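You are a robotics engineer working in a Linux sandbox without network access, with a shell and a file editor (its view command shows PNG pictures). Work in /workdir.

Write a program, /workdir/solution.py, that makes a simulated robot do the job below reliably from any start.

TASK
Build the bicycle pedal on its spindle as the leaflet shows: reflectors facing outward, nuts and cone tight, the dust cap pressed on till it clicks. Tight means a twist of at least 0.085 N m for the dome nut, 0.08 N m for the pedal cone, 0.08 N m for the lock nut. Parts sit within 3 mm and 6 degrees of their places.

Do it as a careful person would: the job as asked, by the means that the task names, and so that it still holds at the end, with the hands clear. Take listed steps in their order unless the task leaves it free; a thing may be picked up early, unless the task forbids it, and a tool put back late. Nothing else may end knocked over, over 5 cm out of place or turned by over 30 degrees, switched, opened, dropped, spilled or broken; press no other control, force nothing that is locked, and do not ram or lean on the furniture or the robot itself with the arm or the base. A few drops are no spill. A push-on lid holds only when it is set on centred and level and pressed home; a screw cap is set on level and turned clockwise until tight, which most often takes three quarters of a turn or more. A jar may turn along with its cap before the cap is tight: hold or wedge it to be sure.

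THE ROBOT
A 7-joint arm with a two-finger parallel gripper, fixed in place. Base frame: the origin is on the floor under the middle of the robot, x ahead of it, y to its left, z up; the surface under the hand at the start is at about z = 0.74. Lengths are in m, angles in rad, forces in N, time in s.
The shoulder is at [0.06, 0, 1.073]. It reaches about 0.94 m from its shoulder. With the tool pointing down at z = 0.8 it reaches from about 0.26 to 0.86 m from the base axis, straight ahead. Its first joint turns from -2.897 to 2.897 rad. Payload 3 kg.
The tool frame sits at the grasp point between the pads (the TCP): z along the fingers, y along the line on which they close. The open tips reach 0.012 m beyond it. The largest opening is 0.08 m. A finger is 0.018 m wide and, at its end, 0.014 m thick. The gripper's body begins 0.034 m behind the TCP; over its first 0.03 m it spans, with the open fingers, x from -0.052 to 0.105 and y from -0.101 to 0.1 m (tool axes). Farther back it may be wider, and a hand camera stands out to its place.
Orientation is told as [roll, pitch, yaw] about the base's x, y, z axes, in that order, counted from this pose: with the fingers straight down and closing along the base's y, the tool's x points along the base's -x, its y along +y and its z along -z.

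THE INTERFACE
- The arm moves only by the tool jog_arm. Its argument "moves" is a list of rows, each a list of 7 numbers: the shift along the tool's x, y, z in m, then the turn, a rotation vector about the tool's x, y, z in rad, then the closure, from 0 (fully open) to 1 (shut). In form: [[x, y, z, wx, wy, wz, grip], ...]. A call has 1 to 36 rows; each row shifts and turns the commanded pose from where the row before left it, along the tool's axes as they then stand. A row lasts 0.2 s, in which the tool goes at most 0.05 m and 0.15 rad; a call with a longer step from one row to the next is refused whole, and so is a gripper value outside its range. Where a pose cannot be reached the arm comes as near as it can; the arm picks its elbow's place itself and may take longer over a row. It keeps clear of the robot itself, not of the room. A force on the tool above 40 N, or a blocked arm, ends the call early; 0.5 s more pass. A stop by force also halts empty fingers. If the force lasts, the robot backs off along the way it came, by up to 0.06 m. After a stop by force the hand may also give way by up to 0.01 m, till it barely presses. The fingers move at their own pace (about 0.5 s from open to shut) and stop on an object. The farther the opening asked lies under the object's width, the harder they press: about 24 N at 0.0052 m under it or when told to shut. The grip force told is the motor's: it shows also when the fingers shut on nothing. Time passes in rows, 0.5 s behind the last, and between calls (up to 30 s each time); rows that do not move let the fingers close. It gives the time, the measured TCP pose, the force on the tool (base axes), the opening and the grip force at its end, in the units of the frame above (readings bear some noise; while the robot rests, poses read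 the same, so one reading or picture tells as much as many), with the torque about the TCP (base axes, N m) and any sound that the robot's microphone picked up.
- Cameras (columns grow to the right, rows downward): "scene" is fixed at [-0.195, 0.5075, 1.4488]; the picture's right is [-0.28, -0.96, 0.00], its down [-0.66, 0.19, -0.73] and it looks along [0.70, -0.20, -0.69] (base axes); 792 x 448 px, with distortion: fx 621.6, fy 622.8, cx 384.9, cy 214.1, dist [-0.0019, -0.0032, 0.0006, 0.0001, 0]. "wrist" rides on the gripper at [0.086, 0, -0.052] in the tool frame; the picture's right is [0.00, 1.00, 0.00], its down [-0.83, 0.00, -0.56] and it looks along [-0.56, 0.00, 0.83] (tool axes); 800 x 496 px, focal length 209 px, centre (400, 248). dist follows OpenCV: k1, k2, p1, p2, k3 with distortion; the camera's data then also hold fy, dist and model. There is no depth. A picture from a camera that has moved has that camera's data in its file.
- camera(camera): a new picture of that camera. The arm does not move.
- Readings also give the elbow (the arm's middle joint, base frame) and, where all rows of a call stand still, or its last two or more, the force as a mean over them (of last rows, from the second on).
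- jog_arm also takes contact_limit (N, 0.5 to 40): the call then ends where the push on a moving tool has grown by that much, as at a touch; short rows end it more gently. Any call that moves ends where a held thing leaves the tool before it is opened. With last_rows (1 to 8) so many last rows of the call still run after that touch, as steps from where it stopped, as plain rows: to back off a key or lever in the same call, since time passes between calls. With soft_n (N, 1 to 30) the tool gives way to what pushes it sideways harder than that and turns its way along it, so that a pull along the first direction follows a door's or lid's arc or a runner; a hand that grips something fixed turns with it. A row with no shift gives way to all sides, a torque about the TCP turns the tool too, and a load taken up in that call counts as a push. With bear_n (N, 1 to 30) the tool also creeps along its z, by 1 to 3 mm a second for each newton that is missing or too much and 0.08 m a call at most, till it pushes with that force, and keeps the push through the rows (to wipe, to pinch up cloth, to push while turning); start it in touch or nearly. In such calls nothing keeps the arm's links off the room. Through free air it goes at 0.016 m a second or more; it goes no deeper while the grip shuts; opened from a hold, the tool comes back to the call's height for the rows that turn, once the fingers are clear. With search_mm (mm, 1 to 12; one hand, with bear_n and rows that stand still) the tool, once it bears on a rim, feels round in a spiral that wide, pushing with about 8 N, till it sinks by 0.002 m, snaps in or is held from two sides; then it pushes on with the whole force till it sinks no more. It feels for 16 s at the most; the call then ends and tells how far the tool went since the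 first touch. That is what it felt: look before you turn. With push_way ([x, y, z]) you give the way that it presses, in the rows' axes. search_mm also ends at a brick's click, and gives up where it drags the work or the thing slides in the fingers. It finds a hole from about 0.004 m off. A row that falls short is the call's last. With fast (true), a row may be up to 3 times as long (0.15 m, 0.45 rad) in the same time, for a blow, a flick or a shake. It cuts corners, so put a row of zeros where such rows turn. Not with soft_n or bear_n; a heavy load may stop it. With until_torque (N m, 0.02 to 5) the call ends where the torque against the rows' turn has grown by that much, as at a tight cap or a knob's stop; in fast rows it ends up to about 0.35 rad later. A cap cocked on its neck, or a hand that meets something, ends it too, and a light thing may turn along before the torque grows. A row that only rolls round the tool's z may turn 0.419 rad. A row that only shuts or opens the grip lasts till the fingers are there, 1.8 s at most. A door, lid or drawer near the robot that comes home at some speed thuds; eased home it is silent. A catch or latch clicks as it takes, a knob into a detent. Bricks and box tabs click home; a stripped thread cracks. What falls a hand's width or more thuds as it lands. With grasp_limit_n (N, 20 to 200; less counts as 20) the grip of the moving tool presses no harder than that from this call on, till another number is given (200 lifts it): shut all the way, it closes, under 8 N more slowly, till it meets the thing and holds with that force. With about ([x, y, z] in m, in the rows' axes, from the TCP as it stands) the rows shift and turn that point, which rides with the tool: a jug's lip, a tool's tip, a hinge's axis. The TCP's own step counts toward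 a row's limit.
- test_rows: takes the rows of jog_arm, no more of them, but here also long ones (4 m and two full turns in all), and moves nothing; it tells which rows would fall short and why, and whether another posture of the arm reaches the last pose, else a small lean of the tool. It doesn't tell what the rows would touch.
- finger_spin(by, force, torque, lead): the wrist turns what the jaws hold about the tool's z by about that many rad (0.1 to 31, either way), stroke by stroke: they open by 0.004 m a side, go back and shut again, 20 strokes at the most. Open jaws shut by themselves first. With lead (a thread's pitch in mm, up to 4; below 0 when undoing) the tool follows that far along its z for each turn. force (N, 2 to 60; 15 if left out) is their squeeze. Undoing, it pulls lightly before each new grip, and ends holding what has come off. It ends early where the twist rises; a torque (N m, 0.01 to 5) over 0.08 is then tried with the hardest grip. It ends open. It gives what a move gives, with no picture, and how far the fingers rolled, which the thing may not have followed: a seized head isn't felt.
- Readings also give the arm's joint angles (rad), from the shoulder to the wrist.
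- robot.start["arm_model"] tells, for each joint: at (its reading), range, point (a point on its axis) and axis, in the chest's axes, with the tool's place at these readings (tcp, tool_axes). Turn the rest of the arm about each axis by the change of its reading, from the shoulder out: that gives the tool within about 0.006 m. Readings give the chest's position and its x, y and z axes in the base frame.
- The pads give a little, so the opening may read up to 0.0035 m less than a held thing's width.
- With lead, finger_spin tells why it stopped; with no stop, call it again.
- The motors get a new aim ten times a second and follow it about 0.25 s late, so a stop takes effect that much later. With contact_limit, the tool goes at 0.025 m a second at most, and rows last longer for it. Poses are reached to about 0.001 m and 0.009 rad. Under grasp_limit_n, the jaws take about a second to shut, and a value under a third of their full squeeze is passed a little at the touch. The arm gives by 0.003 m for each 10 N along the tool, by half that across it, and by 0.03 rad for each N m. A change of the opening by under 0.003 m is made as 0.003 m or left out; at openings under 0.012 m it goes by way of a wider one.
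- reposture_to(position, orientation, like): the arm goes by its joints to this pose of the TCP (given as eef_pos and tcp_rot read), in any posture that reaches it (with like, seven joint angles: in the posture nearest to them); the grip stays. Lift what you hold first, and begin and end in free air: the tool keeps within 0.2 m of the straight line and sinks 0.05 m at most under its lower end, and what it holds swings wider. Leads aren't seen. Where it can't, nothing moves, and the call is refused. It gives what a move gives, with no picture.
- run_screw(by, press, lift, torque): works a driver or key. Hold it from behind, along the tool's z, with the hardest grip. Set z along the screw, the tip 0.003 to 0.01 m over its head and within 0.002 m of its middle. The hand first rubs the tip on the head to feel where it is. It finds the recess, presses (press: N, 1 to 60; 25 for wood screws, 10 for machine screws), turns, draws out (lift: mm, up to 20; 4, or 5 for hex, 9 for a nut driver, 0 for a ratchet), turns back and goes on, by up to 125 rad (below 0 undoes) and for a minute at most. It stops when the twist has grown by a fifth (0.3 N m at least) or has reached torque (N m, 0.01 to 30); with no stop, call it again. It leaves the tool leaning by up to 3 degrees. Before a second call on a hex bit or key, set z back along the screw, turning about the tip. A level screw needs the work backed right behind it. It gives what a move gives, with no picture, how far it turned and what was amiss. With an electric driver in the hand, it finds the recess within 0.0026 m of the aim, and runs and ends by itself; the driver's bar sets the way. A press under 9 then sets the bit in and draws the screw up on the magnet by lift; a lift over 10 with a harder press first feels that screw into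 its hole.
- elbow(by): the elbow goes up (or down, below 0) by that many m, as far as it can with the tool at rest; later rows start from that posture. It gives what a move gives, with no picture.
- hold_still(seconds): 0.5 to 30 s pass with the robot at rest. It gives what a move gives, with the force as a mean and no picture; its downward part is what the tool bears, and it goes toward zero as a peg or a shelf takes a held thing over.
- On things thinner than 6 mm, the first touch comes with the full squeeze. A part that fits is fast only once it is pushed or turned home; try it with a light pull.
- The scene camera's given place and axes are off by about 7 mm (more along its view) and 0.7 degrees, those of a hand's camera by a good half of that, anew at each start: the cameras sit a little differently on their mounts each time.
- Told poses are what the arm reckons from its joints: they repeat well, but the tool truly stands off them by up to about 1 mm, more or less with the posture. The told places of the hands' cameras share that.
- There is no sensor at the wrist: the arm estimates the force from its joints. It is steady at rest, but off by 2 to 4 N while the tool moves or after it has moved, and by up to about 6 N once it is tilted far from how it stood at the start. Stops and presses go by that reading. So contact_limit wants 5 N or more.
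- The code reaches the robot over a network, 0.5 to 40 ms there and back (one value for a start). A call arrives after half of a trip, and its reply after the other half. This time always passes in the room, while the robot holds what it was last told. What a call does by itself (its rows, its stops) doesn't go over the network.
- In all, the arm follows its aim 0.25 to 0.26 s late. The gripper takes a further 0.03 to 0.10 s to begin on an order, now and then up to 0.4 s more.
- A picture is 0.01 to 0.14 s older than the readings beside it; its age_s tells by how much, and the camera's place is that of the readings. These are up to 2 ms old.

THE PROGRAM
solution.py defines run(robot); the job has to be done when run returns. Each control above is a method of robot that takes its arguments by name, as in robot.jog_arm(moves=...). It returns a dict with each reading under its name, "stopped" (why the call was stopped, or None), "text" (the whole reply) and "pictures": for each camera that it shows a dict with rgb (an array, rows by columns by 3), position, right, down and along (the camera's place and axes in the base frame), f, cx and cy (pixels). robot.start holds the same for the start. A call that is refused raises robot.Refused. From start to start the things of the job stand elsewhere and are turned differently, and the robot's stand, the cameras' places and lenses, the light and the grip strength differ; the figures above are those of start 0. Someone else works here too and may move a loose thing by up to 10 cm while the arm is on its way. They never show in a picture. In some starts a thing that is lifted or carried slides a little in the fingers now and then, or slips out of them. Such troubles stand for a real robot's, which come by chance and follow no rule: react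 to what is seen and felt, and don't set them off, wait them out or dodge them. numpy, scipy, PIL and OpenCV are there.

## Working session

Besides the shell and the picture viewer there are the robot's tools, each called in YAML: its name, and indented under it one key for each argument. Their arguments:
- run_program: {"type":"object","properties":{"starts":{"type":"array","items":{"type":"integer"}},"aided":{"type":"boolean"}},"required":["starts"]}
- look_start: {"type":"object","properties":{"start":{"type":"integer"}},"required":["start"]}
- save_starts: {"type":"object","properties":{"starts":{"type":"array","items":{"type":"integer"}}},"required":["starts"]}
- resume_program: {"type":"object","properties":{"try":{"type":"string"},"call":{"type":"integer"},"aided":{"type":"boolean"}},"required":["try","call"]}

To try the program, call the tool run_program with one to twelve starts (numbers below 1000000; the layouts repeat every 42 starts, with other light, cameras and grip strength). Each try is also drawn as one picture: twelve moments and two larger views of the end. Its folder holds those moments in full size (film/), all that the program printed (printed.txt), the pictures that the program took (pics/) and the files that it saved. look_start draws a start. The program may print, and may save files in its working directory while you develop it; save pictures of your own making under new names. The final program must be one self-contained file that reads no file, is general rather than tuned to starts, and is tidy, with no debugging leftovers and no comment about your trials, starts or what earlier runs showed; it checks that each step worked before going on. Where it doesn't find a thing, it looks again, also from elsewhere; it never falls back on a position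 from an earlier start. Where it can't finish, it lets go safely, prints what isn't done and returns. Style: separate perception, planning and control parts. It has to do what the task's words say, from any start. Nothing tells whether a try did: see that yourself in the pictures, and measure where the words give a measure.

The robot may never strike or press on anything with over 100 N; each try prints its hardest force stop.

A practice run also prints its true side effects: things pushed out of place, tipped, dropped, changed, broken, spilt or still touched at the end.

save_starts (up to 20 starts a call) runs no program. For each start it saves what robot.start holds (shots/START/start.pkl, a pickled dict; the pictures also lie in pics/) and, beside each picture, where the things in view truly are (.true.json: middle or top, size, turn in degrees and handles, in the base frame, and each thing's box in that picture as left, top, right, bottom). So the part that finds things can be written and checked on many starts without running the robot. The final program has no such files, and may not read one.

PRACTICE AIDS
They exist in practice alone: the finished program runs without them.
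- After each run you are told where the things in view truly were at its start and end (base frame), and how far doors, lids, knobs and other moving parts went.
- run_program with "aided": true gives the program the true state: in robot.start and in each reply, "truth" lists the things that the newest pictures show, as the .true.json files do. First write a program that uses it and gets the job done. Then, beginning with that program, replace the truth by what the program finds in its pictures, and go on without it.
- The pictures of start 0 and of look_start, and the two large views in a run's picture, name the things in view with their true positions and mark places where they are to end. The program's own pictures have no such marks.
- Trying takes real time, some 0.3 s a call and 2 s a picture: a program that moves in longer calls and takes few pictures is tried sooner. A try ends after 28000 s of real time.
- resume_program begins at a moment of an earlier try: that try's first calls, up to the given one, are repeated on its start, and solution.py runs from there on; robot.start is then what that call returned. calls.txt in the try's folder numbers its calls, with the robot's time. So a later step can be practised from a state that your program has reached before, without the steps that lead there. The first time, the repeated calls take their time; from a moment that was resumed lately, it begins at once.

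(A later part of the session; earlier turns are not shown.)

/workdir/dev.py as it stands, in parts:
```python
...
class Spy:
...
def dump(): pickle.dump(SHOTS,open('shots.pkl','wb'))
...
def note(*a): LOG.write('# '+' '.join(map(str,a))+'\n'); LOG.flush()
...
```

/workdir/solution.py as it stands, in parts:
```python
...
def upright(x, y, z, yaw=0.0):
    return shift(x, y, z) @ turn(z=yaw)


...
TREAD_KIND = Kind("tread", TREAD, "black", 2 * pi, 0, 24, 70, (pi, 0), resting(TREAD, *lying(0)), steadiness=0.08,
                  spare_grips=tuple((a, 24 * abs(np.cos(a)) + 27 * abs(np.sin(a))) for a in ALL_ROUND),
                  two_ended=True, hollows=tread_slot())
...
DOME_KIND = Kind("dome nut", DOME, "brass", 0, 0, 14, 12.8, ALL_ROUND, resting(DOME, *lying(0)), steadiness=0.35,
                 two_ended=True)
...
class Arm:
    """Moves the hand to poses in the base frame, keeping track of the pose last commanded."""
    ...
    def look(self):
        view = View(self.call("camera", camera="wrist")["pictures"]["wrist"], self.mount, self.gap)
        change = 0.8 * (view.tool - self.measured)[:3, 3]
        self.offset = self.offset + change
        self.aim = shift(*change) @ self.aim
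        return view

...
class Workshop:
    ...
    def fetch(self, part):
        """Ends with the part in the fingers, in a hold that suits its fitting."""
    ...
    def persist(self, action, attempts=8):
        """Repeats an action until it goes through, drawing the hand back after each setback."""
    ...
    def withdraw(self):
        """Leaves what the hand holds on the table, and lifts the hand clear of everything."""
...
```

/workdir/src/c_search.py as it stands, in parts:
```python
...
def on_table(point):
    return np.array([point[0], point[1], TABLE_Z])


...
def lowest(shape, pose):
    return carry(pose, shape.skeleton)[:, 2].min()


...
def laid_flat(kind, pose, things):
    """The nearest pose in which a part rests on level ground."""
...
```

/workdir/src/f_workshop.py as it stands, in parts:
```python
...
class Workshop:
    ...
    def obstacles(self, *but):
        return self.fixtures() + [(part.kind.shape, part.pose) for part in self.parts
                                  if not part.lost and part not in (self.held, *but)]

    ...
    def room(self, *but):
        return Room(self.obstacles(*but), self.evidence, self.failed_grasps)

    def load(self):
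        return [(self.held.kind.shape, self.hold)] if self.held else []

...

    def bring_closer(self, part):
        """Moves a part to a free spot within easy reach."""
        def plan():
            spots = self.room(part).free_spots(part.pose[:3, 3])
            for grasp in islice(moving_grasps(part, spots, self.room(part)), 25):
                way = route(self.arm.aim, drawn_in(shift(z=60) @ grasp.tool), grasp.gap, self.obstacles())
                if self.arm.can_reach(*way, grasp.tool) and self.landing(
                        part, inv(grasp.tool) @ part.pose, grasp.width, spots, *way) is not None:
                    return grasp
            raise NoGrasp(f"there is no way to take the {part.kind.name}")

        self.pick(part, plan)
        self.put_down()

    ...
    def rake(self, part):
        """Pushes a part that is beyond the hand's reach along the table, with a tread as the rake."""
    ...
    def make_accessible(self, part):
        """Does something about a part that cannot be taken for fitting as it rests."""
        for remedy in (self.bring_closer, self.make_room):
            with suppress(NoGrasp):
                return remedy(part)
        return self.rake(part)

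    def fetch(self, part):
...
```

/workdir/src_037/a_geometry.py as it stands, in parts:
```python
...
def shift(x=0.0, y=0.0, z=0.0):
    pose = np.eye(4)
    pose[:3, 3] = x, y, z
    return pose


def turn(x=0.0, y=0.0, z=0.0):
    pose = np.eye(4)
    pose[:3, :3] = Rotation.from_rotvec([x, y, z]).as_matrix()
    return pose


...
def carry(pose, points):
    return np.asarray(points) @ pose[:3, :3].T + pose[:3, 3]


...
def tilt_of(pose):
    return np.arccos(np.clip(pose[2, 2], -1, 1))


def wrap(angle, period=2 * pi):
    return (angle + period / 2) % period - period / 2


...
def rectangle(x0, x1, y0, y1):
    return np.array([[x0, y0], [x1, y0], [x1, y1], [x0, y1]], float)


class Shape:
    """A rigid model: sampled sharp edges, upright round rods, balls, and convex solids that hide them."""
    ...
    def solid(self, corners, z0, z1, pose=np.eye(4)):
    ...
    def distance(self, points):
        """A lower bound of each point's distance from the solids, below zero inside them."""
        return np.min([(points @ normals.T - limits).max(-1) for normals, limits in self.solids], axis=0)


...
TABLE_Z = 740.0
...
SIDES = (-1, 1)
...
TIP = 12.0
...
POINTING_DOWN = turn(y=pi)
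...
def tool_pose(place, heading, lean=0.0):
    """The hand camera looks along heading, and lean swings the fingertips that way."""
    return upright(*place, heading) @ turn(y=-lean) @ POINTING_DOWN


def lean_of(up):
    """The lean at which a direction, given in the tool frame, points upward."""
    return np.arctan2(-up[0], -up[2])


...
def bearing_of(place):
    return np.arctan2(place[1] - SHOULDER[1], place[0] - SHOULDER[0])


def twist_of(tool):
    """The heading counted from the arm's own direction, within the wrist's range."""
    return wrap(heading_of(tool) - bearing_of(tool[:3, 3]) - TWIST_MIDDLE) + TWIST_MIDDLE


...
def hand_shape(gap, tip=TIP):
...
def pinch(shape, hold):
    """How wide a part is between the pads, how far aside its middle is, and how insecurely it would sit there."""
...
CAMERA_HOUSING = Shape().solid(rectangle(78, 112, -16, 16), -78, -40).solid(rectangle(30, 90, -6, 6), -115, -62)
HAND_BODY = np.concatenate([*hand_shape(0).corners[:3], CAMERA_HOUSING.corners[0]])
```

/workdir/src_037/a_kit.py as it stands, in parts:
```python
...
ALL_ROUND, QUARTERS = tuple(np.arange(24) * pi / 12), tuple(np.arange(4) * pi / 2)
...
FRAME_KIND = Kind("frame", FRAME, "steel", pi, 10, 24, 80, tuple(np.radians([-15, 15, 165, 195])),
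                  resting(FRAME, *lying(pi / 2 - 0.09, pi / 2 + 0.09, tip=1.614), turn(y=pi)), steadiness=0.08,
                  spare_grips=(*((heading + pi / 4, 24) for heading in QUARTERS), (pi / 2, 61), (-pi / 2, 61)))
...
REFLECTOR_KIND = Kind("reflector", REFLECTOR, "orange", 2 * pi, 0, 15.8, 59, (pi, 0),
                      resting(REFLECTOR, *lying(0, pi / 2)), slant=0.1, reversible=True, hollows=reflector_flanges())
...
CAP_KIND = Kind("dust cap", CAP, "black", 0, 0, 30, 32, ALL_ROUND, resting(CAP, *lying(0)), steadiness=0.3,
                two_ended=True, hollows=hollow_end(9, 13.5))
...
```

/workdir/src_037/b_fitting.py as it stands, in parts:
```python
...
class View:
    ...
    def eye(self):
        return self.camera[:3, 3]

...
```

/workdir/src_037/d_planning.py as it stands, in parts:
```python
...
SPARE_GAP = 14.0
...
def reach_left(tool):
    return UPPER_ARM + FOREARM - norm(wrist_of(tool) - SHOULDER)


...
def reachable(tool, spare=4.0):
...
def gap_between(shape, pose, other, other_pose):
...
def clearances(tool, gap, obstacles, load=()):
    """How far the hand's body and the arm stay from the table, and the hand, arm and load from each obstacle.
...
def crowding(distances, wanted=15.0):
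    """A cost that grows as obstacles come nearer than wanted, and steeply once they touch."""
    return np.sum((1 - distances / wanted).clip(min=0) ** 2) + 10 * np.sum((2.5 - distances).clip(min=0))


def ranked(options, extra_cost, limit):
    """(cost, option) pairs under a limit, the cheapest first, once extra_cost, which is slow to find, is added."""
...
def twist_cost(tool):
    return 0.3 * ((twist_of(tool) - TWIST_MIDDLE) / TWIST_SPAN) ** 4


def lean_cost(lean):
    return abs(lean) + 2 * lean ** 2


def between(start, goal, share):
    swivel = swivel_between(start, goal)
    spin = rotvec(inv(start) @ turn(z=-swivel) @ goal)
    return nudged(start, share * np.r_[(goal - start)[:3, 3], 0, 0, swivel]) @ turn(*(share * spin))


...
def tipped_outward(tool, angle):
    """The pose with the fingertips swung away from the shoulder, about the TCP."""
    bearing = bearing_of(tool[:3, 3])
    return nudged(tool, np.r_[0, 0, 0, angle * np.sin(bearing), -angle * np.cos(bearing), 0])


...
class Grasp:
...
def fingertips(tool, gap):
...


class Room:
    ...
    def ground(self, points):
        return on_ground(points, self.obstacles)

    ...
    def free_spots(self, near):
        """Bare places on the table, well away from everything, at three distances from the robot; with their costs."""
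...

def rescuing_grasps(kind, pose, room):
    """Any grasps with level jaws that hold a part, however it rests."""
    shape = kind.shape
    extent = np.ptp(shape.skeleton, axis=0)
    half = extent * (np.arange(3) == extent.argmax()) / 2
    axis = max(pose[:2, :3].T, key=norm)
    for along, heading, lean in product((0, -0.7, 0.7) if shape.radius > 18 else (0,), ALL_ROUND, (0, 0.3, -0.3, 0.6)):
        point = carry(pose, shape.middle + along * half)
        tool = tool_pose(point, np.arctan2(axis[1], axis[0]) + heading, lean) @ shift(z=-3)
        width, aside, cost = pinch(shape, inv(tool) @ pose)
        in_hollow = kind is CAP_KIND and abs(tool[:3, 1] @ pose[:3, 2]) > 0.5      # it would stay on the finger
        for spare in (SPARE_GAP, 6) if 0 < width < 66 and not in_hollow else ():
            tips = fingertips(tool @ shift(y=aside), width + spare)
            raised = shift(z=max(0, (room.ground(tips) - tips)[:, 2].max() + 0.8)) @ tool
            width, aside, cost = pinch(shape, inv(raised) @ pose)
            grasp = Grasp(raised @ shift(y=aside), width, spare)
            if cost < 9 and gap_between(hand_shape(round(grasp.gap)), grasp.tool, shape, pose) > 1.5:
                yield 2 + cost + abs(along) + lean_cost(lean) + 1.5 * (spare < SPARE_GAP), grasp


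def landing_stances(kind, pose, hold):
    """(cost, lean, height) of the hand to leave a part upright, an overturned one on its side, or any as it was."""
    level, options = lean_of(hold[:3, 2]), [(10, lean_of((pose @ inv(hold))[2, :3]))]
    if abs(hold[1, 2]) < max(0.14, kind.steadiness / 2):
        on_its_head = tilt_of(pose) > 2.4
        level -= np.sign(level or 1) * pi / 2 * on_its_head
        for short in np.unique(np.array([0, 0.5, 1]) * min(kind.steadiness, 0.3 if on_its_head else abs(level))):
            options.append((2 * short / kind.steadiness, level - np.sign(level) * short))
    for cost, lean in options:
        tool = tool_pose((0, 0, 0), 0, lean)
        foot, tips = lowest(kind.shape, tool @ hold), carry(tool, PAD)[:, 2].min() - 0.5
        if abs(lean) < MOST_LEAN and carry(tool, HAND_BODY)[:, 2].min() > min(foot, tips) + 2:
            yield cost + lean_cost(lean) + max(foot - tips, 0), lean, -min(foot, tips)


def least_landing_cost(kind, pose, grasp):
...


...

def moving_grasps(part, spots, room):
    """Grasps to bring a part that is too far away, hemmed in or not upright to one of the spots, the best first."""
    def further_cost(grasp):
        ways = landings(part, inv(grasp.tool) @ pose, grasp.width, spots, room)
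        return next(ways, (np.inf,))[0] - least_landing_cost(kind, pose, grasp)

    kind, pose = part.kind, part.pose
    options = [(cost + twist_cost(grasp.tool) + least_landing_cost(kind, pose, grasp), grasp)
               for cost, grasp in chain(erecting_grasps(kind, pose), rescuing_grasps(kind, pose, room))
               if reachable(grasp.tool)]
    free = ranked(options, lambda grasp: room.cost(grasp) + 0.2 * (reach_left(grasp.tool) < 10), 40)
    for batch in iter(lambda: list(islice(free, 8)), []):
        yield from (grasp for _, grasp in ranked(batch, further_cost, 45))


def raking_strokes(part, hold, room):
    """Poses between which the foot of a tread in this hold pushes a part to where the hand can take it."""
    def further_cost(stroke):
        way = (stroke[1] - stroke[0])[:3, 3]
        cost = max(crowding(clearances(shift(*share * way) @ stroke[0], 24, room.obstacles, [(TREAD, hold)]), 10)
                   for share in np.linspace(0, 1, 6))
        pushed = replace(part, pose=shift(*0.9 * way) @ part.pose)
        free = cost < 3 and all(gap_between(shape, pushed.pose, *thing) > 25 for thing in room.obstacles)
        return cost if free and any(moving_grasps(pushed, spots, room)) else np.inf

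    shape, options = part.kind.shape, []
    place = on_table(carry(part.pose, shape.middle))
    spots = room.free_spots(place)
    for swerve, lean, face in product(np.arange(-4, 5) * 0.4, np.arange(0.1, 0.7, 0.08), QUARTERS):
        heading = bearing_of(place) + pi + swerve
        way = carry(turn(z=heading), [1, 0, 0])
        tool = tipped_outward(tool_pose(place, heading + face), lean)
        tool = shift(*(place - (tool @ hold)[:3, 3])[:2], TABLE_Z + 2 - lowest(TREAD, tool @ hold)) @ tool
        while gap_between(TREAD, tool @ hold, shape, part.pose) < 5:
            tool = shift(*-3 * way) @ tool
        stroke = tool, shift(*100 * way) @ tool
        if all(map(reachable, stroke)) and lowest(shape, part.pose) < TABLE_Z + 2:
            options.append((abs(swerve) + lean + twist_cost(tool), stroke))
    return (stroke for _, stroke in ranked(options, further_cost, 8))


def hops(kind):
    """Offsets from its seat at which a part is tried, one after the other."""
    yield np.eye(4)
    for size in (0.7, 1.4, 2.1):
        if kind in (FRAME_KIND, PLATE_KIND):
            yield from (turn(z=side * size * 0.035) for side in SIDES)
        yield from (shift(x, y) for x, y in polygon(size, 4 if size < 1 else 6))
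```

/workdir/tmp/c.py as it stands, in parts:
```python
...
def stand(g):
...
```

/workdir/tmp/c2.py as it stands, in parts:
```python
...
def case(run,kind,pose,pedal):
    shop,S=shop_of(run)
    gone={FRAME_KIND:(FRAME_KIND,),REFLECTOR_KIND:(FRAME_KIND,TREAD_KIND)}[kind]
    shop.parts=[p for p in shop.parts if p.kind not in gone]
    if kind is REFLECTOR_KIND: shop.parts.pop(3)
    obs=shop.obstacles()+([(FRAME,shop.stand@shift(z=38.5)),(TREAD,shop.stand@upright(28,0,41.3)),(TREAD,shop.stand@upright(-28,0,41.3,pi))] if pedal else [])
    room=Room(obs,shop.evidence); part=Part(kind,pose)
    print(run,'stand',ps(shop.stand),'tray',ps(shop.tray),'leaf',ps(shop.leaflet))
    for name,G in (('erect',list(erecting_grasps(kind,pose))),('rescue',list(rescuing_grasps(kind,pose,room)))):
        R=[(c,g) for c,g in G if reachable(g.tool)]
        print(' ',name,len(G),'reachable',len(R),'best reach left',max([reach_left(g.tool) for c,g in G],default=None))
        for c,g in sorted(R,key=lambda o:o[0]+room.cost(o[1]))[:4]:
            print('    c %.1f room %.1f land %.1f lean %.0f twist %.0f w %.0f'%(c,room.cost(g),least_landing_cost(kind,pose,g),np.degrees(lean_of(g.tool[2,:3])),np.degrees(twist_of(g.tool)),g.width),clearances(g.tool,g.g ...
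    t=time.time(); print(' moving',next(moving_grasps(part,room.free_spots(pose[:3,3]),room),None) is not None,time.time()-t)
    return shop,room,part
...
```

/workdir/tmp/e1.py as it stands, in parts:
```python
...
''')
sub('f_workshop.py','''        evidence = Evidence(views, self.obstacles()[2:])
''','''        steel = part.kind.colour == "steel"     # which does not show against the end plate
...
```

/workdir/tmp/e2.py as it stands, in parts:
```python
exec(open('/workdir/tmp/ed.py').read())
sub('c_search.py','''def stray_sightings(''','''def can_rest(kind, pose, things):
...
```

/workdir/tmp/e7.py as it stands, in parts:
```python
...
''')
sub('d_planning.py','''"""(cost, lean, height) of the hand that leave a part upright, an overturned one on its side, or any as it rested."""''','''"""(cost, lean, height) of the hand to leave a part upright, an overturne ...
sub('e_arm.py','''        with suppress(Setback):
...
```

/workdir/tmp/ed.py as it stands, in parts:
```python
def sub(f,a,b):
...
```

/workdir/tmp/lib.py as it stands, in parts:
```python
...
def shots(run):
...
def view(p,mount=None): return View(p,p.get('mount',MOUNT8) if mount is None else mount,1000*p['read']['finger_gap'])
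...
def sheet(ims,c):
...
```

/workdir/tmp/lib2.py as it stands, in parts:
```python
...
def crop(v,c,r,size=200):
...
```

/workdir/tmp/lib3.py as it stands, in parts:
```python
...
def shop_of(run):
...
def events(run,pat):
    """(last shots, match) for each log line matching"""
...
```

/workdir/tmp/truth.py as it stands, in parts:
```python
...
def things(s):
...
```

```bash
cd /workdir; cat > tmp/e3.py <<'EOF'
exec(open('/workdir/tmp/ed.py').read())
between('d_planning.py','def raking_strokes(','def hops(','''def ways_out(part, room, table):
    """Shifts along the table that bring a part to where the hand can take it, those toward the robot first."""
    def gaps(way):
        return np.array([gap_between(kind.shape, shift(*way) @ part.pose, *thing) for thing in room.obstacles])

    kind, place = part.kind, on_table(carry(part.pose, part.kind.shape.middle))
    spots, least = room.free_spots(place), gaps([0, 0, 0]).clip(max=8) - 2
    for swerve, length in product(sorted(np.arange(-7, 9) * pi / 8, key=abs), (60, 95)):
        way = carry(turn(z=bearing_of(place) + pi + swerve), [length, 0, 0])
        if (table.distance(place + way - [0, 0, 100]) < -60 and gaps(way).min() > 20
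                and all(all(gaps(share * way) > least) for share in np.linspace(0.15, 0.85, 5))):
            pushed = replace(part, pose=laid_flat(kind, shift(*way) @ part.pose, ()))
            if any(moving_grasps(pushed, spots, room)):
                yield way


def pushing_strokes(part, way, room, gap=0.0, load=()):
    """Poses between which the shut fingers, or the foot of a tread that they hold, push a part along a way."""
    def stroke(tool):
        while min(gap_between(shape, tool @ hold, part.kind.shape, part.pose) for shape, hold in bodies) < 5:
            tool = shift(*-3 * way / norm(way)) @ tool
        track = carry(tool @ held, pusher.corners[0])[:4] + np.linspace(0, 1.1, 12)[:, None, None] * way
        tool = shift(z=(room.ground(track) - track)[..., 2].max() + 1.5) @ tool
        return tool, shift(*1.1 * way) @ tool

    def further_cost(tool):
        start, end = stroke(tool)
        meets = gap_between(pusher, between(start, end, 0.15) @ held, part.kind.shape, part.pose) < 0
        tools = [between(start, end, share) for share in np.linspace(0, 1, 6)]
        tools += [shift(z=rise) @ at for rise in (20, 45) for at in (start, end)]
        costs = (crowding(clearances(tool, gap, room.obstacles, load), 8) for tool in tools)
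        return 0 if meets and reachable(start) and reachable(end) and all(cost < 3 for cost in costs) else np.inf

    bodies, options = [(hand_shape(round(gap)), np.eye(4)), *load], []
    pusher, held = load[0] if load else (SHUT_TIPS, shift(z=TIP) @ POINTING_DOWN)
    for along, face, lean in product((0, -0.7, 0.7), ALL_ROUND[::6 if load else 2], np.arange(0.05, 0.9, 0.1)):
        place, heading = on_table(spot_along(part.kind.shape, part.pose, along)), np.arctan2(way[1], way[0]) + face
        for tool in (tipped_outward(tool_pose(place, heading), lean),
                     *(tool_pose(place, heading, side * lean) for side in SIDES)):
            tool = shift(*(place - (tool @ held)[:3, 3])[:2], TABLE_Z + 1.5 - lowest(pusher, tool @ held)) @ tool
            if reachable(tool):
                options.append((abs(along) + 2 * abs(wrap(face, pi / 2)) + lean + twist_cost(tool), tool))
    return (stroke(tool) for _, tool in ranked(options, further_cost, 8))


''')
sub('d_planning.py','''def rescuing_grasps(kind, pose, room):
    """Any grasps with level jaws that hold a part, however it rests."""
    shape = kind.shape
    extent = np.ptp(shape.skeleton, axis=0)
    half = extent * (np.arange(3) == extent.argmax()) / 2
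    axis = max(pose[:2, :3].T, key=norm)
    for along, heading, lean in product((0, -0.7, 0.7) if shape.radius > 18 else (0,), ALL_ROUND, (0, 0.3, -0.3, 0.6)):
        point = carry(pose, shape.middle + along * half)
        tool''','''def spots_along(shape, pose):
    """(cost, point) pairs for the middle of a shape and, if it is long, for places near its ends."""
    extent = np.ptp(shape.skeleton, axis=0)
    half = extent * (np.arange(3) == extent.argmax()) / 2
    shares = (0, -0.7, 0.7) if shape.radius > 18 else (0,)
    return [(abs(share), carry(pose, shape.middle + share * half)) for share in shares]


def rescuing_grasps(kind, pose, room):
    """Any grasps with level jaws that hold a part, however it rests."""
    shape, axis = kind.shape, max(pose[:2, :3].T, key=norm)
    for (spot_cost, point), heading, lean in product(spots_along(shape, pose), ALL_ROUND, (0, 0.3, -0.3, 0.6)):
        tool''')
sub('d_planning.py','yield 2 + cost + abs(along) + lean_cost','yield 2 + cost + spot_cost + lean_cost')
sub('d_planning.py','''    for along, face, lean in product((0, -0.7, 0.7), ALL_ROUND[::6 if load else 2], np.arange(0.05, 0.9, 0.1)):
        place, heading = on_table(spot_along(part.kind.shape, part.pose, along)), np.arctan2(way[1], way[0]) + face
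''','''    spots, faces = spots_along(part.kind.shape, part.pose), QUARTERS if load else ALL_ROUND[::2]
    for (spot_cost, spot), face, lean in product(spots, faces, np.arange(0.05, 0.9, 0.08)):
        place, heading = on_table(spot), np.arctan2(way[1], way[0]) + face
''')
sub('d_planning.py','options.append((abs(along) + 2','options.append((spot_cost + 2')
sub('a_geometry.py','''HAND_BODY = np''','''SHUT_TIPS = Shape().solid(rectangle(-9, 9, -13.5, 13.5), 0, 18)
HAND_BODY = np''')
EOF
python3 tmp/e3.py; cat > tmp/c4.py <<'EOF'
exec(open('/workdir/tmp/c2.py').read().split("if __name__")[0])
for run,kind,f,ped in (('037_start63',FRAME_KIND,'f63',False),('037_start55',REFLECTOR_KIND,'r55',True)):
    import io,contextlib
    with contextlib.redirect_stdout(io.StringIO()): shop,room,part=case(run,kind,np.load('tmp/%s.npy'%f),ped)
    t=time.time()
    for way in ways_out(part,room,shop.table):
        s=next(pushing_strokes(part,way,room),None)
        print(run,way.round(),'%.0fs'%(time.time()-t),s and (s[0][:3,3].round(),'lean %.0f twist %.0f'%(np.degrees(tilt_of(s[0]@POINTING_DOWN)),np.degrees(twist_of(s[0]))),min(clearances(between(*s,k/5),0,room.obstacles).min() for k in range(6)).round(1)),flush=True)
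    print('end %.0fs'%(time.time()-t))
EOF
python3 tmp/c4.py
```

```text
037_start63 [-58.  15.   0.] 14s None
037_start63 [-48.  36.   0.] 26s None
037_start63 [-76.  57.   0.] 39s None
end 39s
end 1s
```

```bash
cd /workdir; cat >> tmp/lib3.py <<'EOF'
def topmap(things,centre,r=200,sc=1.5,extra=()):
    im=np.full((int(2*r*sc),)*2+(3,),255,np.uint8)
    def px(p): return ((np.c_[-(p[:,1]-centre[1]),-(p[:,0]-centre[0])]+r)*sc).astype(np.int32)
    for lst,col in ((things,(90,90,90)),(extra,(0,0,255))):
        for sh,P in lst:
            for c in sh.corners: cv2.polylines(im,[cv2.convexHull(px(carry(P,c)))],True,col,1)
    cv2.rectangle(im,(0,0),im.shape[:2],(0,0,0),1); return im
EOF
cat > tmp/c5.py <<'EOF'
exec(open('/workdir/tmp/c2.py').read().split("if __name__")[0])
ims=[]
for run,kind,f,ped in (('037_start63',FRAME_KIND,'f63',False),('037_start55',REFLECTOR_KIND,'r55',True)):
    import io,contextlib
    with contextlib.redirect_stdout(io.StringIO()): shop,room,part=case(run,kind,np.load('tmp/%s.npy'%f),ped)
    ims.append(topmap(room.obstacles,part.pose[:3,3],extra=[(kind.shape,part.pose)]))
    print([round(gap_between(kind.shape,part.pose,*t)) for t in room.obstacles])
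sheet(ims,2)
EOF
python3 tmp/c5.py
```

```text
[55, 0, 19, 128, 105, 57, 19, 19, 256, 141, 237, 240, 261, 136, 199]
[1, 0, 44, 155, 137, 49, 37, 96, 108, 64, 183, 269, 14, 44, 17]
```

View /workdir/tmp/m1.png

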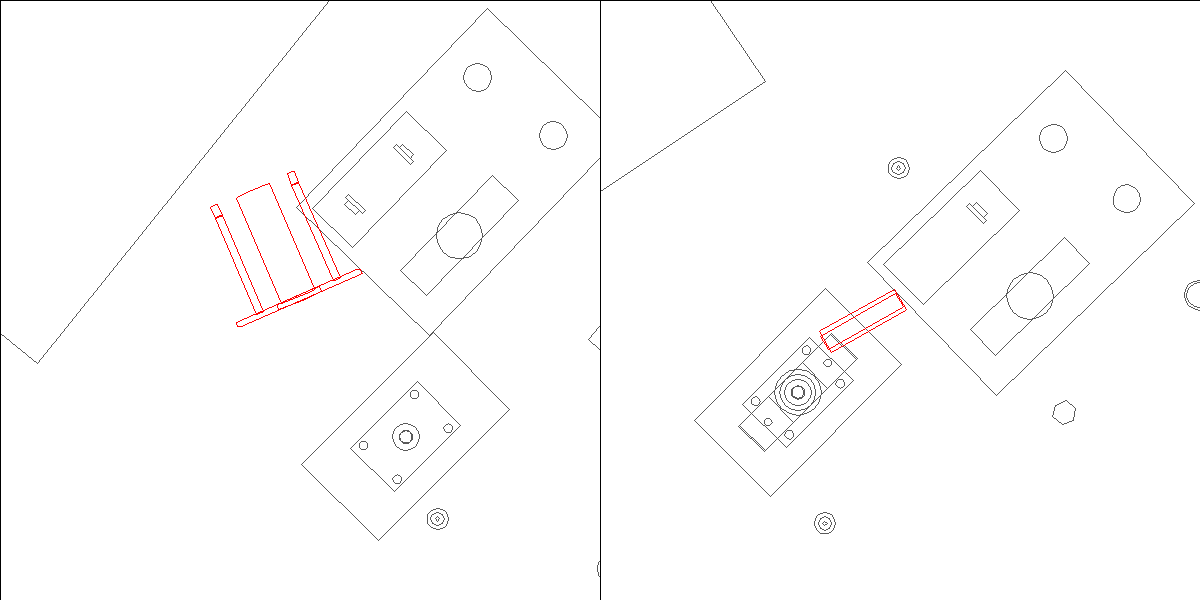

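```bash
cd /workdir; cp src/d_planning.py tmp/d_push.py; cp src_037/d_planning.py src_037/a_geometry.py src/; cat > tmp/e4.py <<'EOF'
exec(open('/workdir/tmp/ed.py').read())
between('d_planning.py','def rescuing_grasps(','def landing_stances(','''def plain_aims(shape, pose):
    """(cost, tool pose) pairs with level jaws, at the middle of a shape and, if it is long, near its ends."""
    extent = np.ptp(shape.skeleton, axis=0)
    half = extent * (np.arange(3) == extent.argmax()) / 2
    axis = max(pose[:2, :3].T, key=norm)
    for along, heading, lean in product((0, -0.7, 0.7) if shape.radius > 18 else (0,), ALL_ROUND, (0, 0.3, -0.3, 0.6)):
        point = carry(pose, shape.middle + along * half)
        yield abs(along) + lean_cost(lean), tool_pose(point, np.arctan2(axis[1], axis[0]) + heading, lean) @ shift(z=-3)


def scattered_aims(shape, pose, count=6000):
    """(cost, tool pose) pairs all over a shape, with the jaws closing about along any of its axes that lies low."""
    random, axes = np.random.default_rng(0), [axis for axis in pose[:3, :3].T if abs(axis[2]) < 0.6]
    for point, axis in zip(random.choice(carry(pose, shape.skeleton), count), random.choice(axes, count)):
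        heading = np.arctan2(-axis[0], axis[1]) + random.choice(ALL_ROUND[::12 if shape.radius > 18 else 1])
        lean, (roll, swerve) = random.uniform(-0.85, 0.85), random.normal(0, 0.12, 2)
        tool = tool_pose(point, heading + swerve, lean) @ turn(x=roll) @ shift(*random.uniform([-8, 0, -9], [8, 0, 0]))
        if reachable(tool):
            yield norm(point - carry(pose, shape.middle)) / 30 + lean_cost(lean) + 3 * abs(roll), tool


def rescuing_grasps(kind, pose, room, aims):
    """Any grasps near the aims that hold a part, however it rests."""
    shape = kind.shape
    for aim_cost, tool in aims(shape, pose):
        width, aside, cost = pinch(shape, inv(tool) @ pose)
        in_hollow = kind is CAP_KIND and abs(tool[:3, 1] @ pose[:3, 2]) > 0.5      # it would stay on the finger
        for spare in (SPARE_GAP, 6) if 0 < width < 66 and not in_hollow else ():
            tips = fingertips(tool @ shift(y=aside), width + spare)
            raised = shift(z=max(0, (room.ground(tips) - tips)[:, 2].max() + 0.8)) @ tool
            width, aside, cost = pinch(shape, inv(raised) @ pose)
            grasp = Grasp(raised @ shift(y=aside), width, spare)
            if cost < 9 and gap_between(hand_shape(round(grasp.gap)), grasp.tool, shape, pose) > 1.5:
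                yield 2 + cost + aim_cost + 1.5 * (spare < SPARE_GAP), grasp


''')
sub('d_planning.py','def moving_grasps(part, spots, room):','def moving_grasps(part, spots, room, aims=plain_aims):')
sub('d_planning.py','rescuing_grasps(kind, pose, room))','rescuing_grasps(kind, pose, room, aims))')
EOF
python3 tmp/e4.py; sed -i 's/rescuing_grasps(kind,pose,room))/rescuing_grasps(kind,pose,room,plain_aims))/' tmp/c2.py; cat > tmp/c4.py <<'EOF'
exec(open('/workdir/tmp/c2.py').read().split("if __name__")[0])
ims=[]
for run,kind,f,ped in (('037_start63',FRAME_KIND,'f63',False),('037_start55',REFLECTOR_KIND,'r55',True)):
    import io,contextlib
    with contextlib.redirect_stdout(io.StringIO()): shop,room,part=case(run,kind,np.load('tmp/%s.npy'%f),ped)
    t=time.time(); G=list(islice(moving_grasps(part,room.free_spots(part.pose[:3,3]),room,scattered_aims),4))
    for g in G:
        print(run,g.tool[:3,3].round(),'w %.1f spare %d'%(g.width,g.spare),'lean %.0f roll %.0f twist %.0f'%(np.degrees(lean_of(g.tool[2,:3])),np.degrees(g.tool[2,1]),np.degrees(twist_of(g.tool))),'room %.1f'%room.cost(g),'pinch %.1f'%pinch(kind.shape,inv(g.tool)@part.pose)[2],clearances(g.tool,g.gap,room.obstacles).min().round(1))
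    print('end %.0fs'%(time.time()-t))
    if G: ims.append(topmap(room.obstacles+[(kind.shape,part.pose)],part.pose[:3,3],r=130,sc=2,extra=[(hand_shape(round(G[0].gap)),G[0].tool)]))
if ims: sheet(ims,2)
EOF
python3 tmp/c4.py
```

```text
037_start63 [525. 660. 767.] w 25.2 spare 14 lean -11 roll 1 twist -108 room 0.1 pinch 4.0 12.0
037_start63 [544. 597. 779.] w 3.0 spare 14 lean -11 roll 1 twist 67 room 1.8 pinch 0.8 2.7
037_start63 [544. 597. 779.] w 3.0 spare 6 lean -11 roll 1 twist 67 room 1.6 pinch 0.8 2.9
037_start63 [540. 603. 780.] w 3.0 spare 6 lean 13 roll -1 twist 62 room 11.7 pinch 0.3 1.5
end 12s
end 11s
```

```bash
cd /workdir; cat > tmp/c6.py <<'EOF'
exec(open('/workdir/tmp/c2.py').read().split("if __name__")[0])
import io,contextlib
kind=REFLECTOR_KIND
with contextlib.redirect_stdout(io.StringIO()): shop,room,part=case('037_start55',kind,np.load('tmp/r55.npy'),True)
G=list(rescuing_grasps(kind,part.pose,room,scattered_aims)); print(len(G))
R=sorted([(room.cost(g),c,g) for c,g in G],key=lambda r:r[0])
for rc,c,g in R[:8]:
    print('%.1f %.1f'%(rc,c),g.tool[:3,3].round(),'w %.1f spare %d'%(g.width,g.spare),'lean %.0f roll %.0f twist %.0f'%(np.degrees(lean_of(g.tool[2,:3])),np.degrees(g.tool[2,1]),np.degrees(twist_of(g.tool))),clearances(g.tool,g.gap,room.obstacles).round()[[0,1,2,3,6,7,8,-3,-2,-1]],'land %.1f'%least_landing_cost(kind,part.pose,g))
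g=R[0][2]
side=turn(x=-pi/2)@inv(shop.stand); 
sheet([topmap(room.obstacles+[(kind.shape,part.pose)],part.pose[:3,3],r=130,sc=2,extra=[(hand_shape(round(g.gap)),g.tool),(CAMERA_HOUSING,g.tool)]),
 topmap([(s,turn(z=-pi/2)@side@p) for s,p in room.obstacles[:2]+room.obstacles[3:8]+room.obstacles[-3:]+[(kind.shape,part.pose)]],carry(turn(z=-pi/2)@side,part.pose[:3,3]+[0,0,60]),r=130,sc=2,extra=[(s,turn(z=-pi/2)@side@g.tool) for s in (hand_shape(round(g.gap)),CAMERA_HOUSING)])],2)
EOF
python3 tmp/c6.py
```

```text
551
56.7 6.5 [509. 575. 768.] w 16.1 spare 6 lean -26 roll -12 twist -110 [25.  3. 14. 65. 20. 28. 37. -0. 11.  0.] land 10.9
81.2 5.0 [522. 547. 755.] w 16.0 spare 6 lean 16 roll 1 twist 69 [23.  3. -2. 65.  2.  3. 29. 13. 46. -0.] land 10.4
97.5 7.9 [507. 575. 765.] w 16.2 spare 6 lean -35 roll -4 twist -113 [32.  2. 10. 66. 10. 17. 32. -1.  8. -2.] land 11.3
98.0 5.6 [504. 580. 772.] w 16.0 spare 14 lean -41 roll -2 twist -110 [37.  1. 10. 67. 10. 21. 32. -1. 16. -2.] land 11.7
98.7 5.9 [523. 548. 755.] w 16.0 spare 6 lean -5 roll -11 twist -107 [28.  6. -2. 66. 19. 24. 47. -1.  2.  2.] land 10.1
100.1 6.0 [522. 548. 757.] w 16.3 spare 14 lean 15 roll 4 twist 72 [25.  5. -1. 67. -1.  9. 31. 13. 47.  0.] land 10.4
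100.9 7.5 [522. 548. 757.] w 16.3 spare 6 lean 15 roll 4 twist 72 [25.  5. -1. 67. -1.  9. 31. 13. 46.  0.] land 10.4
102.2 6.2 [505. 581. 772.] w 16.0 spare 14 lean -39 roll -6 twist -109 [32.  2. 10. 67. 11. 21. 33. -1. 15. -2.] land 11.6
```

View /workdir/tmp/m1.png

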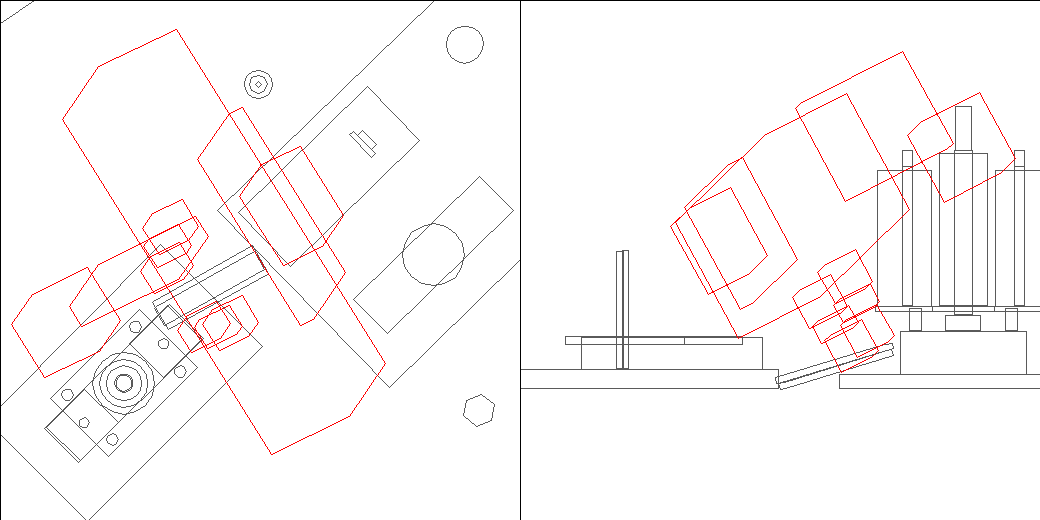

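```bash
cd /workdir; cat > tmp/e5.py <<'EOF'
exec(open('/workdir/tmp/ed.py').read())
sub('d_planning.py','''                yield 2 + cost + aim_cost + 1.5 * (spare < SPARE_GAP), grasp
''','''                grazes = any(abs(pinch(shape, shift(x) @ inv(raised) @ pose)[0] - width) > 4 for x in (-2, 2))
                yield 2 + cost + aim_cost + 1.5 * (spare < SPARE_GAP) + 8 * grazes, grasp
''')
sub('d_planning.py','''def moving_grasps(part, spots, room, aims=plain_aims):
    """Grasps to bring a part that is too far away, hemmed in or not upright to one of the spots, the best first."""
''','''def moving_grasps(part, spots, room, last_resort=False):
    """Grasps to bring a part that is too far away, hemmed in or not upright to one of the spots, the best first.

    As a last resort, far more grasps are weighed, and the hand may all but touch other things.
    """
''')
sub('d_planning.py','''    kind, pose = part.kind, part.pose
    options = [(cost + twist''','''    kind, pose = part.kind, part.pose
    aims, limit = (scattered_aims, 130) if last_resort else (plain_aims, 40)
    options = [(cost + twist''')
sub('d_planning.py','(reach_left(grasp.tool) < 10), 40)','(reach_left(grasp.tool) < 10), limit)')
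sub('d_planning.py','ranked(batch, further_cost, 45)','ranked(batch, further_cost, limit + 5)')
sub('f_workshop.py','def bring_closer(self, part):','def bring_closer(self, part, last_resort=False):')
sub('f_workshop.py','islice(moving_grasps(part, spots, self.room(part)), 25)','islice(moving_grasps(part, spots, self.room(part), last_resort), 25)')
sub('f_workshop.py','''(self.bring_closer, self.make_room):''','''(self.bring_closer, self.make_room, self.rake):''')
sub('f_workshop.py','''        return self.rake(part)
''','''        note(' LAST RESORT', part.kind.name)  #D
        return self.bring_closer(part, last_resort=True)
''')
EOF
python3 tmp/e5.py; sed -i 's/room,scattered_aims),4/room,True),4/' tmp/c4.py; python3 tmp/c4.py; sh mk.sh; grep -n "INJECTED frame" -A3 runs/037_start63/log.txt | cut -c1-150;  grep -n "accept frame" -B3 runs/037_start63/log.txt | cut -c1-100; grep -n "accept reflector (526" -B12 runs/037_start55/log.txt | grep -v "#" | cut -c1-150; tail -3 runs/037_start55/calls.txt
```

```text
037_start63 [544. 597. 779.] w 3.0 spare 14 lean -11 roll 1 twist 67 room 1.8 pinch 0.8 2.7
037_start63 [544. 597. 779.] w 3.0 spare 6 lean -11 roll 1 twist 67 room 1.6 pinch 0.8 2.9
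037_start63 [525. 660. 767.] w 25.2 spare 14 lean -11 roll 1 twist -108 room 0.1 pinch 4.0 12.0
037_start63 [540. 603. 780.] w 3.0 spare 6 lean 13 roll -1 twist 62 room 11.7 pinch 0.3 1.5
end 12s
037_start55 [509. 575. 768.] w 16.1 spare 6 lean -26 roll -12 twist -110 room 56.7 pinch 1.1 -0.3
037_start55 [522. 547. 755.] w 16.0 spare 6 lean 16 roll 1 twist 69 room 81.2 pinch 0.3 -1.7
037_start55 [504. 580. 772.] w 16.0 spare 14 lean -41 roll -2 twist -110 room 98.0 pinch 0.7 -1.8
037_start55 [522. 548. 757.] w 16.3 spare 14 lean 15 roll 4 twist 72 room 100.1 pinch 2.7 -1.4
end 11s
189:# INJECTED frame 8 [439. 599. 981.]
190-# SETBACK the part has left the fingers [439. 599. 981.]
191-119 r280 jog_arm {'moves': 1} t200 [439.3 599.7 980.6] [0.005, 0.004, 1.834] F[-1.6, -1.8, -1.2] M[0.1, -0.19, 0.04] g9.9/0 q-0.07
192-120 r280 jog_arm {'moves': 3} t201 [ 439.   599.5 1000.7] [0.005, 0.004, 1.834] F[-0.9, 0.4, 0.9] M[-0.11, -0.11, -0.09] g9.9/0 q-0.07
261-#   lead frame 3 0.12 [432. 529. 848.] tilt 90 0.60 0.50
262-#   lead frame 3 0.12 [569. 618. 770.] tilt 118 0.54 0.23
263-#  SIGHTING frame [558. 657. 740.] (521.74 641.37 755.99 yaw 113.5 tilt 52.6 22.6) 1.15
264:#  accept frame (521.74 641.37 755.99 yaw 113.5 tilt 52.6 22.6) 1.15
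479-303 r682 test_rows {'moves': 6} every row is in reach
480-304 r684 jog_arm {'moves': 18} t546 [484.3 509.  857.2] [0.003, 0.448, -2.264] F[0.9, 0.2, -0.1] M[0.01, -0.11, 0.23] g10.1/0 q0.26
481-305 camera wrist shot 82
332 612.9 s camera
333 619.1 s jog_arm
334 621.7 s jog_arm
```

```bash
cd /workdir; for s in 63 55; do grep -c . runs/037_start$s/calls.txt; grep -v "^#" runs/037_start$s/log.txt | grep "^[0-9]" | tail -1 | cut -c1-60; done; sed -n 1,3p runs/037_start63/calls.txt; grep -n "accept frame" -B40 runs/037_start63/log.txt | grep -v "#" | tail -2 | cut -c1-120; awk '$2>235 && $2<275' runs/037_start63/calls.txt | tr '\n' ';'; echo; awk '$2>540 && $2<560' runs/037_start55/calls.txt | tr '\n' ';'; grep "# STEP\|# found\|put down" runs/037_start55/log.txt | cut -c1-90;  grep "# STEP\|put down" runs/037_start63/log.txt | cut -c1-90
```

```text
194
194 r519 jog_arm {'moves': 10} t387 [ 419.6  560.9 1065.4] [
334
334 r772 jog_arm {'moves': 10} t622 [ 461.2  621.8 1064.6] [
1 0.9 s jog_arm
2 4.4 s jog_arm
3 4.4 s camera
247-149 r352 jog_arm {'moves': 16} t263 [546.7 641.4 868.2] [-0.003, 0.15, -2.226] F[-0.4, 0.6, 1.5] M[-0.12, -0.13, 0.0
248-150 camera wrist shot 45
142 249.0 s test_rows;143 255.4 s jog_arm;144 255.4 s camera;145 255.5 s test_rows;146 259.2 s jog_arm;147 259.3 s camera;148 259.3 s test_rows;149 263.1 s jog_arm;150 263.1 s camera;
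301 541.7 s jog_arm;302 541.7 s camera;303 541.8 s test_rows;304 546.0 s jog_arm;305 546.0 s camera;306 556.2 s jog_arm;307 558.8 s jog_arm;# found dome nut (377.54 588.96 740.00 yaw -0.0 tilt 0.0 0.0) 1.58
# found lock nut (451.31 429.37 739.98 yaw 49.9 tilt -0.0 -0.0) 1.55
# found dome nut (614.35 539.81 740.00 yaw -0.0 tilt -0.0 0.0) 1.52
# found cone (529.76 339.40 739.99 yaw -0.0 tilt 0.0 -0.0) 1.39
# found tread (407.00 484.39 739.98 yaw -87.1 tilt 0.0 0.0) 1.34
# found tread (200.48 679.85 739.97 yaw -20.3 tilt 0.0 -0.0) 1.31
# found dust cap (277.93 784.98 739.99 yaw -0.0 tilt -0.0 0.0) 1.24
# found frame (406.92 717.25 739.97 yaw 112.3 tilt 0.0 -0.0) 1.19
#  put down frame (311.21 659.68 740.04 yaw 174.5 tilt -0.2 -0.4) lean -0
#  put down dust cap (289.69 582.99 739.77 yaw 23.1 tilt 0.2 -0.1) lean 10
# STEP lower ball race
# STEP frame
# STEP tread
# STEP tread
#  put down tread (354.35 650.05 751.75 yaw 37.1 tilt -53.8 19.7) lean 0
#  put down tread (302.73 671.91 740.72 yaw -139.9 tilt -0.3 0.5) lean 40
# STEP reflector
#  put down dome nut (269.53 530.97 740.19 yaw 53.2 tilt 0.3 0.3) lean 10
# STEP lower ball race
# STEP frame
```

```bash
cd /workdir; cat > tmp/resume_dev.py <<'EOF'
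exec(open('/workdir/tmp/lib3.py').read())
exec(open('/workdir/dev.py').read())
def run(robot):
    robot=Spy(robot); x=robot.start['eef_pos'][0]
    name='037_start63' if x>.52 else '037_start55'
    shop,S=shop_of(name); shop.arm=robot.arm=Arm(robot); shop.arm.mount=S[-1]['mount']; shop.arm.look()
    of=lambda k:[p for p in shop.parts if p.kind is k]
    if name[-2:]=='63':
        part=of(FRAME_KIND)[0]; part.pose=np.load('/workdir/tmp/f63.npy')
        min(of(DOME_KIND),key=lambda p:-norm(p.pose[:2,3]-[60,0])).pose=upright(269.5,531,740)
    else:
        part=shop.parts[3]; part.pose=np.load('/workdir/tmp/r55.npy')
        for p,at in zip(of(FRAME_KIND)+of(TREAD_KIND),(shift(z=38.5),upright(28,0,41.6),upright(-28,0,41.6,pi))): p.pose=shop.stand@at; p.fitted=True
        of(CAP_KIND)[0].pose=upright(289.7,583,740)
    part.lost=True; part.stowed=False
    try:
        shop.persist(lambda:shop.fetch(part),4); note('FETCHED'); shop.withdraw()
    finally: dump()
EOF
cp tmp/resume_dev.py solution.py
```

```text
(no output)
```

resume_program:
  try: "037_start63"
  call: 150
  aided: true

```text
start 63: the program crashed; ended at 512 s after 86 calls; force stops 0; side effects: none; picture: runs/038_start63/film.png
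truly, at the start (base frame, m): pedal ball race middle [0.632, 0.473, 0.762], turned -44.0 degrees; pedal ball race middle [0.67, 0.524, 0.762], turned -44.0 degrees; pedal frame middle [0.465, 0.688, 0.782], turned -107.0 degrees; rubber tread middle [0.241, 0.77, 0.774], turned -120.0 degrees; pedal reflector middle [0.584, 0.607, 0.779], turned 136.0 degrees; rubber tread middle [0.497, 0.43, 0.774], turned 168.0 degrees; pedal reflector middle [0.62, 0.572, 0.779], turned -44.0 degrees; end plate middle [0.564, 0.536, 0.764], turned -44.0 degrees; dome nut middle [0.375, 0.55, 0.747], turned 106.0 degrees; dome nut middle [0.476, 0.342, 0.747], turned -158.0 degrees; pedal cone middle [0.342, 0.433, 0.745], turned -88.0 degrees; lock nut middle [0.535, 0.39, 0.744], turned -45.0 degrees; dust cap middle [0.214, 0.661, 0.757], turned -37.0 degrees
truly, at the end (base frame, m): pedal ball race middle [0.43, 0.572, 0.78], turned -27.0 degrees; pedal ball race middle [0.678, 0.516, 0.762], turned -46.0 degrees; pedal frame middle [0.569, 0.67, 0.754], turned -53.0 degrees; rubber tread middle [0.241, 0.77, 0.774], turned -120.0 degrees; pedal reflector middle [0.596, 0.601, 0.78], turned 134.0 degrees; rubber tread middle [0.497, 0.43, 0.774], turned 168.0 degrees; pedal reflector middle [0.629, 0.567, 0.779], turned -46.0 degrees; end plate middle [0.57, 0.534, 0.764], turned -46.0 degrees; dome nut middle [0.269, 0.532, 0.747], turned 163.0 degrees; dome nut middle [0.476, 0.342, 0.747], turned -158.0 degrees; pedal cone middle [0.342, 0.433, 0.745], turned -88.0 degrees; lock nut middle [0.535, 0.39, 0.744], turned -45.0 degrees; dust cap middle [0.214, 0.661, 0.757], turned -37.0 degrees; pedal leaflet middle [0.706, 0.767, 0.873], turned -38.0 degrees; pedal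 parts board middle [0.615, 0.531, 0.753], turned -46.0 degrees; snap ring middle [0.192, 0.866, 0.762], turned -45.0 degrees
Setback: the jaws closed to 0.0 mm on the frame.
Setback: the jaws closed to 0.0 mm on the frame.
Setback: the jaws closed to 0.0 mm on the frame.
Setback: the jaws closed to 2.8 mm on the frame.
Traceback (most recent call last):
  File "solution.py", line 17, in run
    shop.persist(lambda:shop.fetch(part),4); note('FETCHED'); shop.withdraw()
    ~~~~~~~~~~~~^^^^^^^^^^^^^^^^^^^^^^^^^^^
  File "<string>", line 399, in persist
<run_path>.Unfinished: there were too many setbacks
```

```bash
cd /workdir; grep "^#" runs/038_start63/log.txt | grep -v "lead\|tray\|flat" | cut -c1-130 | head -32; cat > tmp/c7.py <<'EOF'
exec(open('/workdir/tmp/lib3.py').read())
run='038_start63'; S=shots(run); ims=[]
for ii,m in events(run,r'SETBACK the jaws'):
    for i in ii[-2:]: ims.append(crop(view(S[i]),np.array([555,640,760.]),85,300))
sheet(ims,4)
EOF
python3 tmp/c7.py
```

```text
#  SIGHTING frame [522. 641. 740.] (521.67 641.21 755.99 yaw 113.6 tilt 52.5 22.7) 1.15
#  accept frame (521.67 641.21 755.99 yaw 113.6 tilt 52.5 22.7) 1.15
#  LAST RESORT frame
#  confirm frame (522.17 640.47 756.01 yaw 113.7 tilt 52.5 22.8) moved 0.9 0.67
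#  confirm frame (522.15 640.38 756.01 yaw 113.9 tilt 52.4 23.0) moved 0.1 0.68
# SETBACK the jaws closed to 0.0 mm on the frame [545. 596. 779.]
#  SIGHTING frame [522. 640. 740.] (521.79 641.45 755.99 yaw 113.5 tilt 52.6 22.6) 1.16
#  accept frame (521.79 641.45 755.99 yaw 113.5 tilt 52.6 22.6) 1.16
#  LAST RESORT frame
#  confirm frame (522.17 640.24 756.01 yaw 113.7 tilt 52.5 22.8) moved 1.3 0.64
#  confirm frame (522.01 640.12 756.01 yaw 113.9 tilt 52.4 23.0) moved 0.2 0.66
# SETBACK the jaws closed to 0.0 mm on the frame [544. 596. 779.]
#  SIGHTING frame [522. 640. 740.] (521.64 641.28 755.99 yaw 113.6 tilt 52.6 22.7) 1.16
#  accept frame (521.64 641.28 755.99 yaw 113.6 tilt 52.6 22.7) 1.16
#  LAST RESORT frame
#  confirm frame (522.18 640.45 756.01 yaw 113.8 tilt 52.5 22.9) moved 1.0 0.67
#  confirm frame (522.32 639.96 756.00 yaw 113.9 tilt 52.4 23.0) moved 0.5 0.66
# SETBACK the jaws closed to 0.0 mm on the frame [545. 596. 779.]
#  SIGHTING frame [522. 640. 740.] (521.73 641.23 755.99 yaw 113.6 tilt 52.6 22.7) 1.15
#  accept frame (521.73 641.23 755.99 yaw 113.6 tilt 52.6 22.7) 1.15
#  LAST RESORT frame
#  confirm frame (521.60 641.52 756.01 yaw 113.9 tilt 52.4 22.9) moved 0.3 0.61
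#  confirm frame (521.67 641.86 756.01 yaw 113.7 tilt 52.5 22.8) moved 0.4 0.63
# SETBACK the jaws closed to 2.8 mm on the frame [525. 660. 767.]
```

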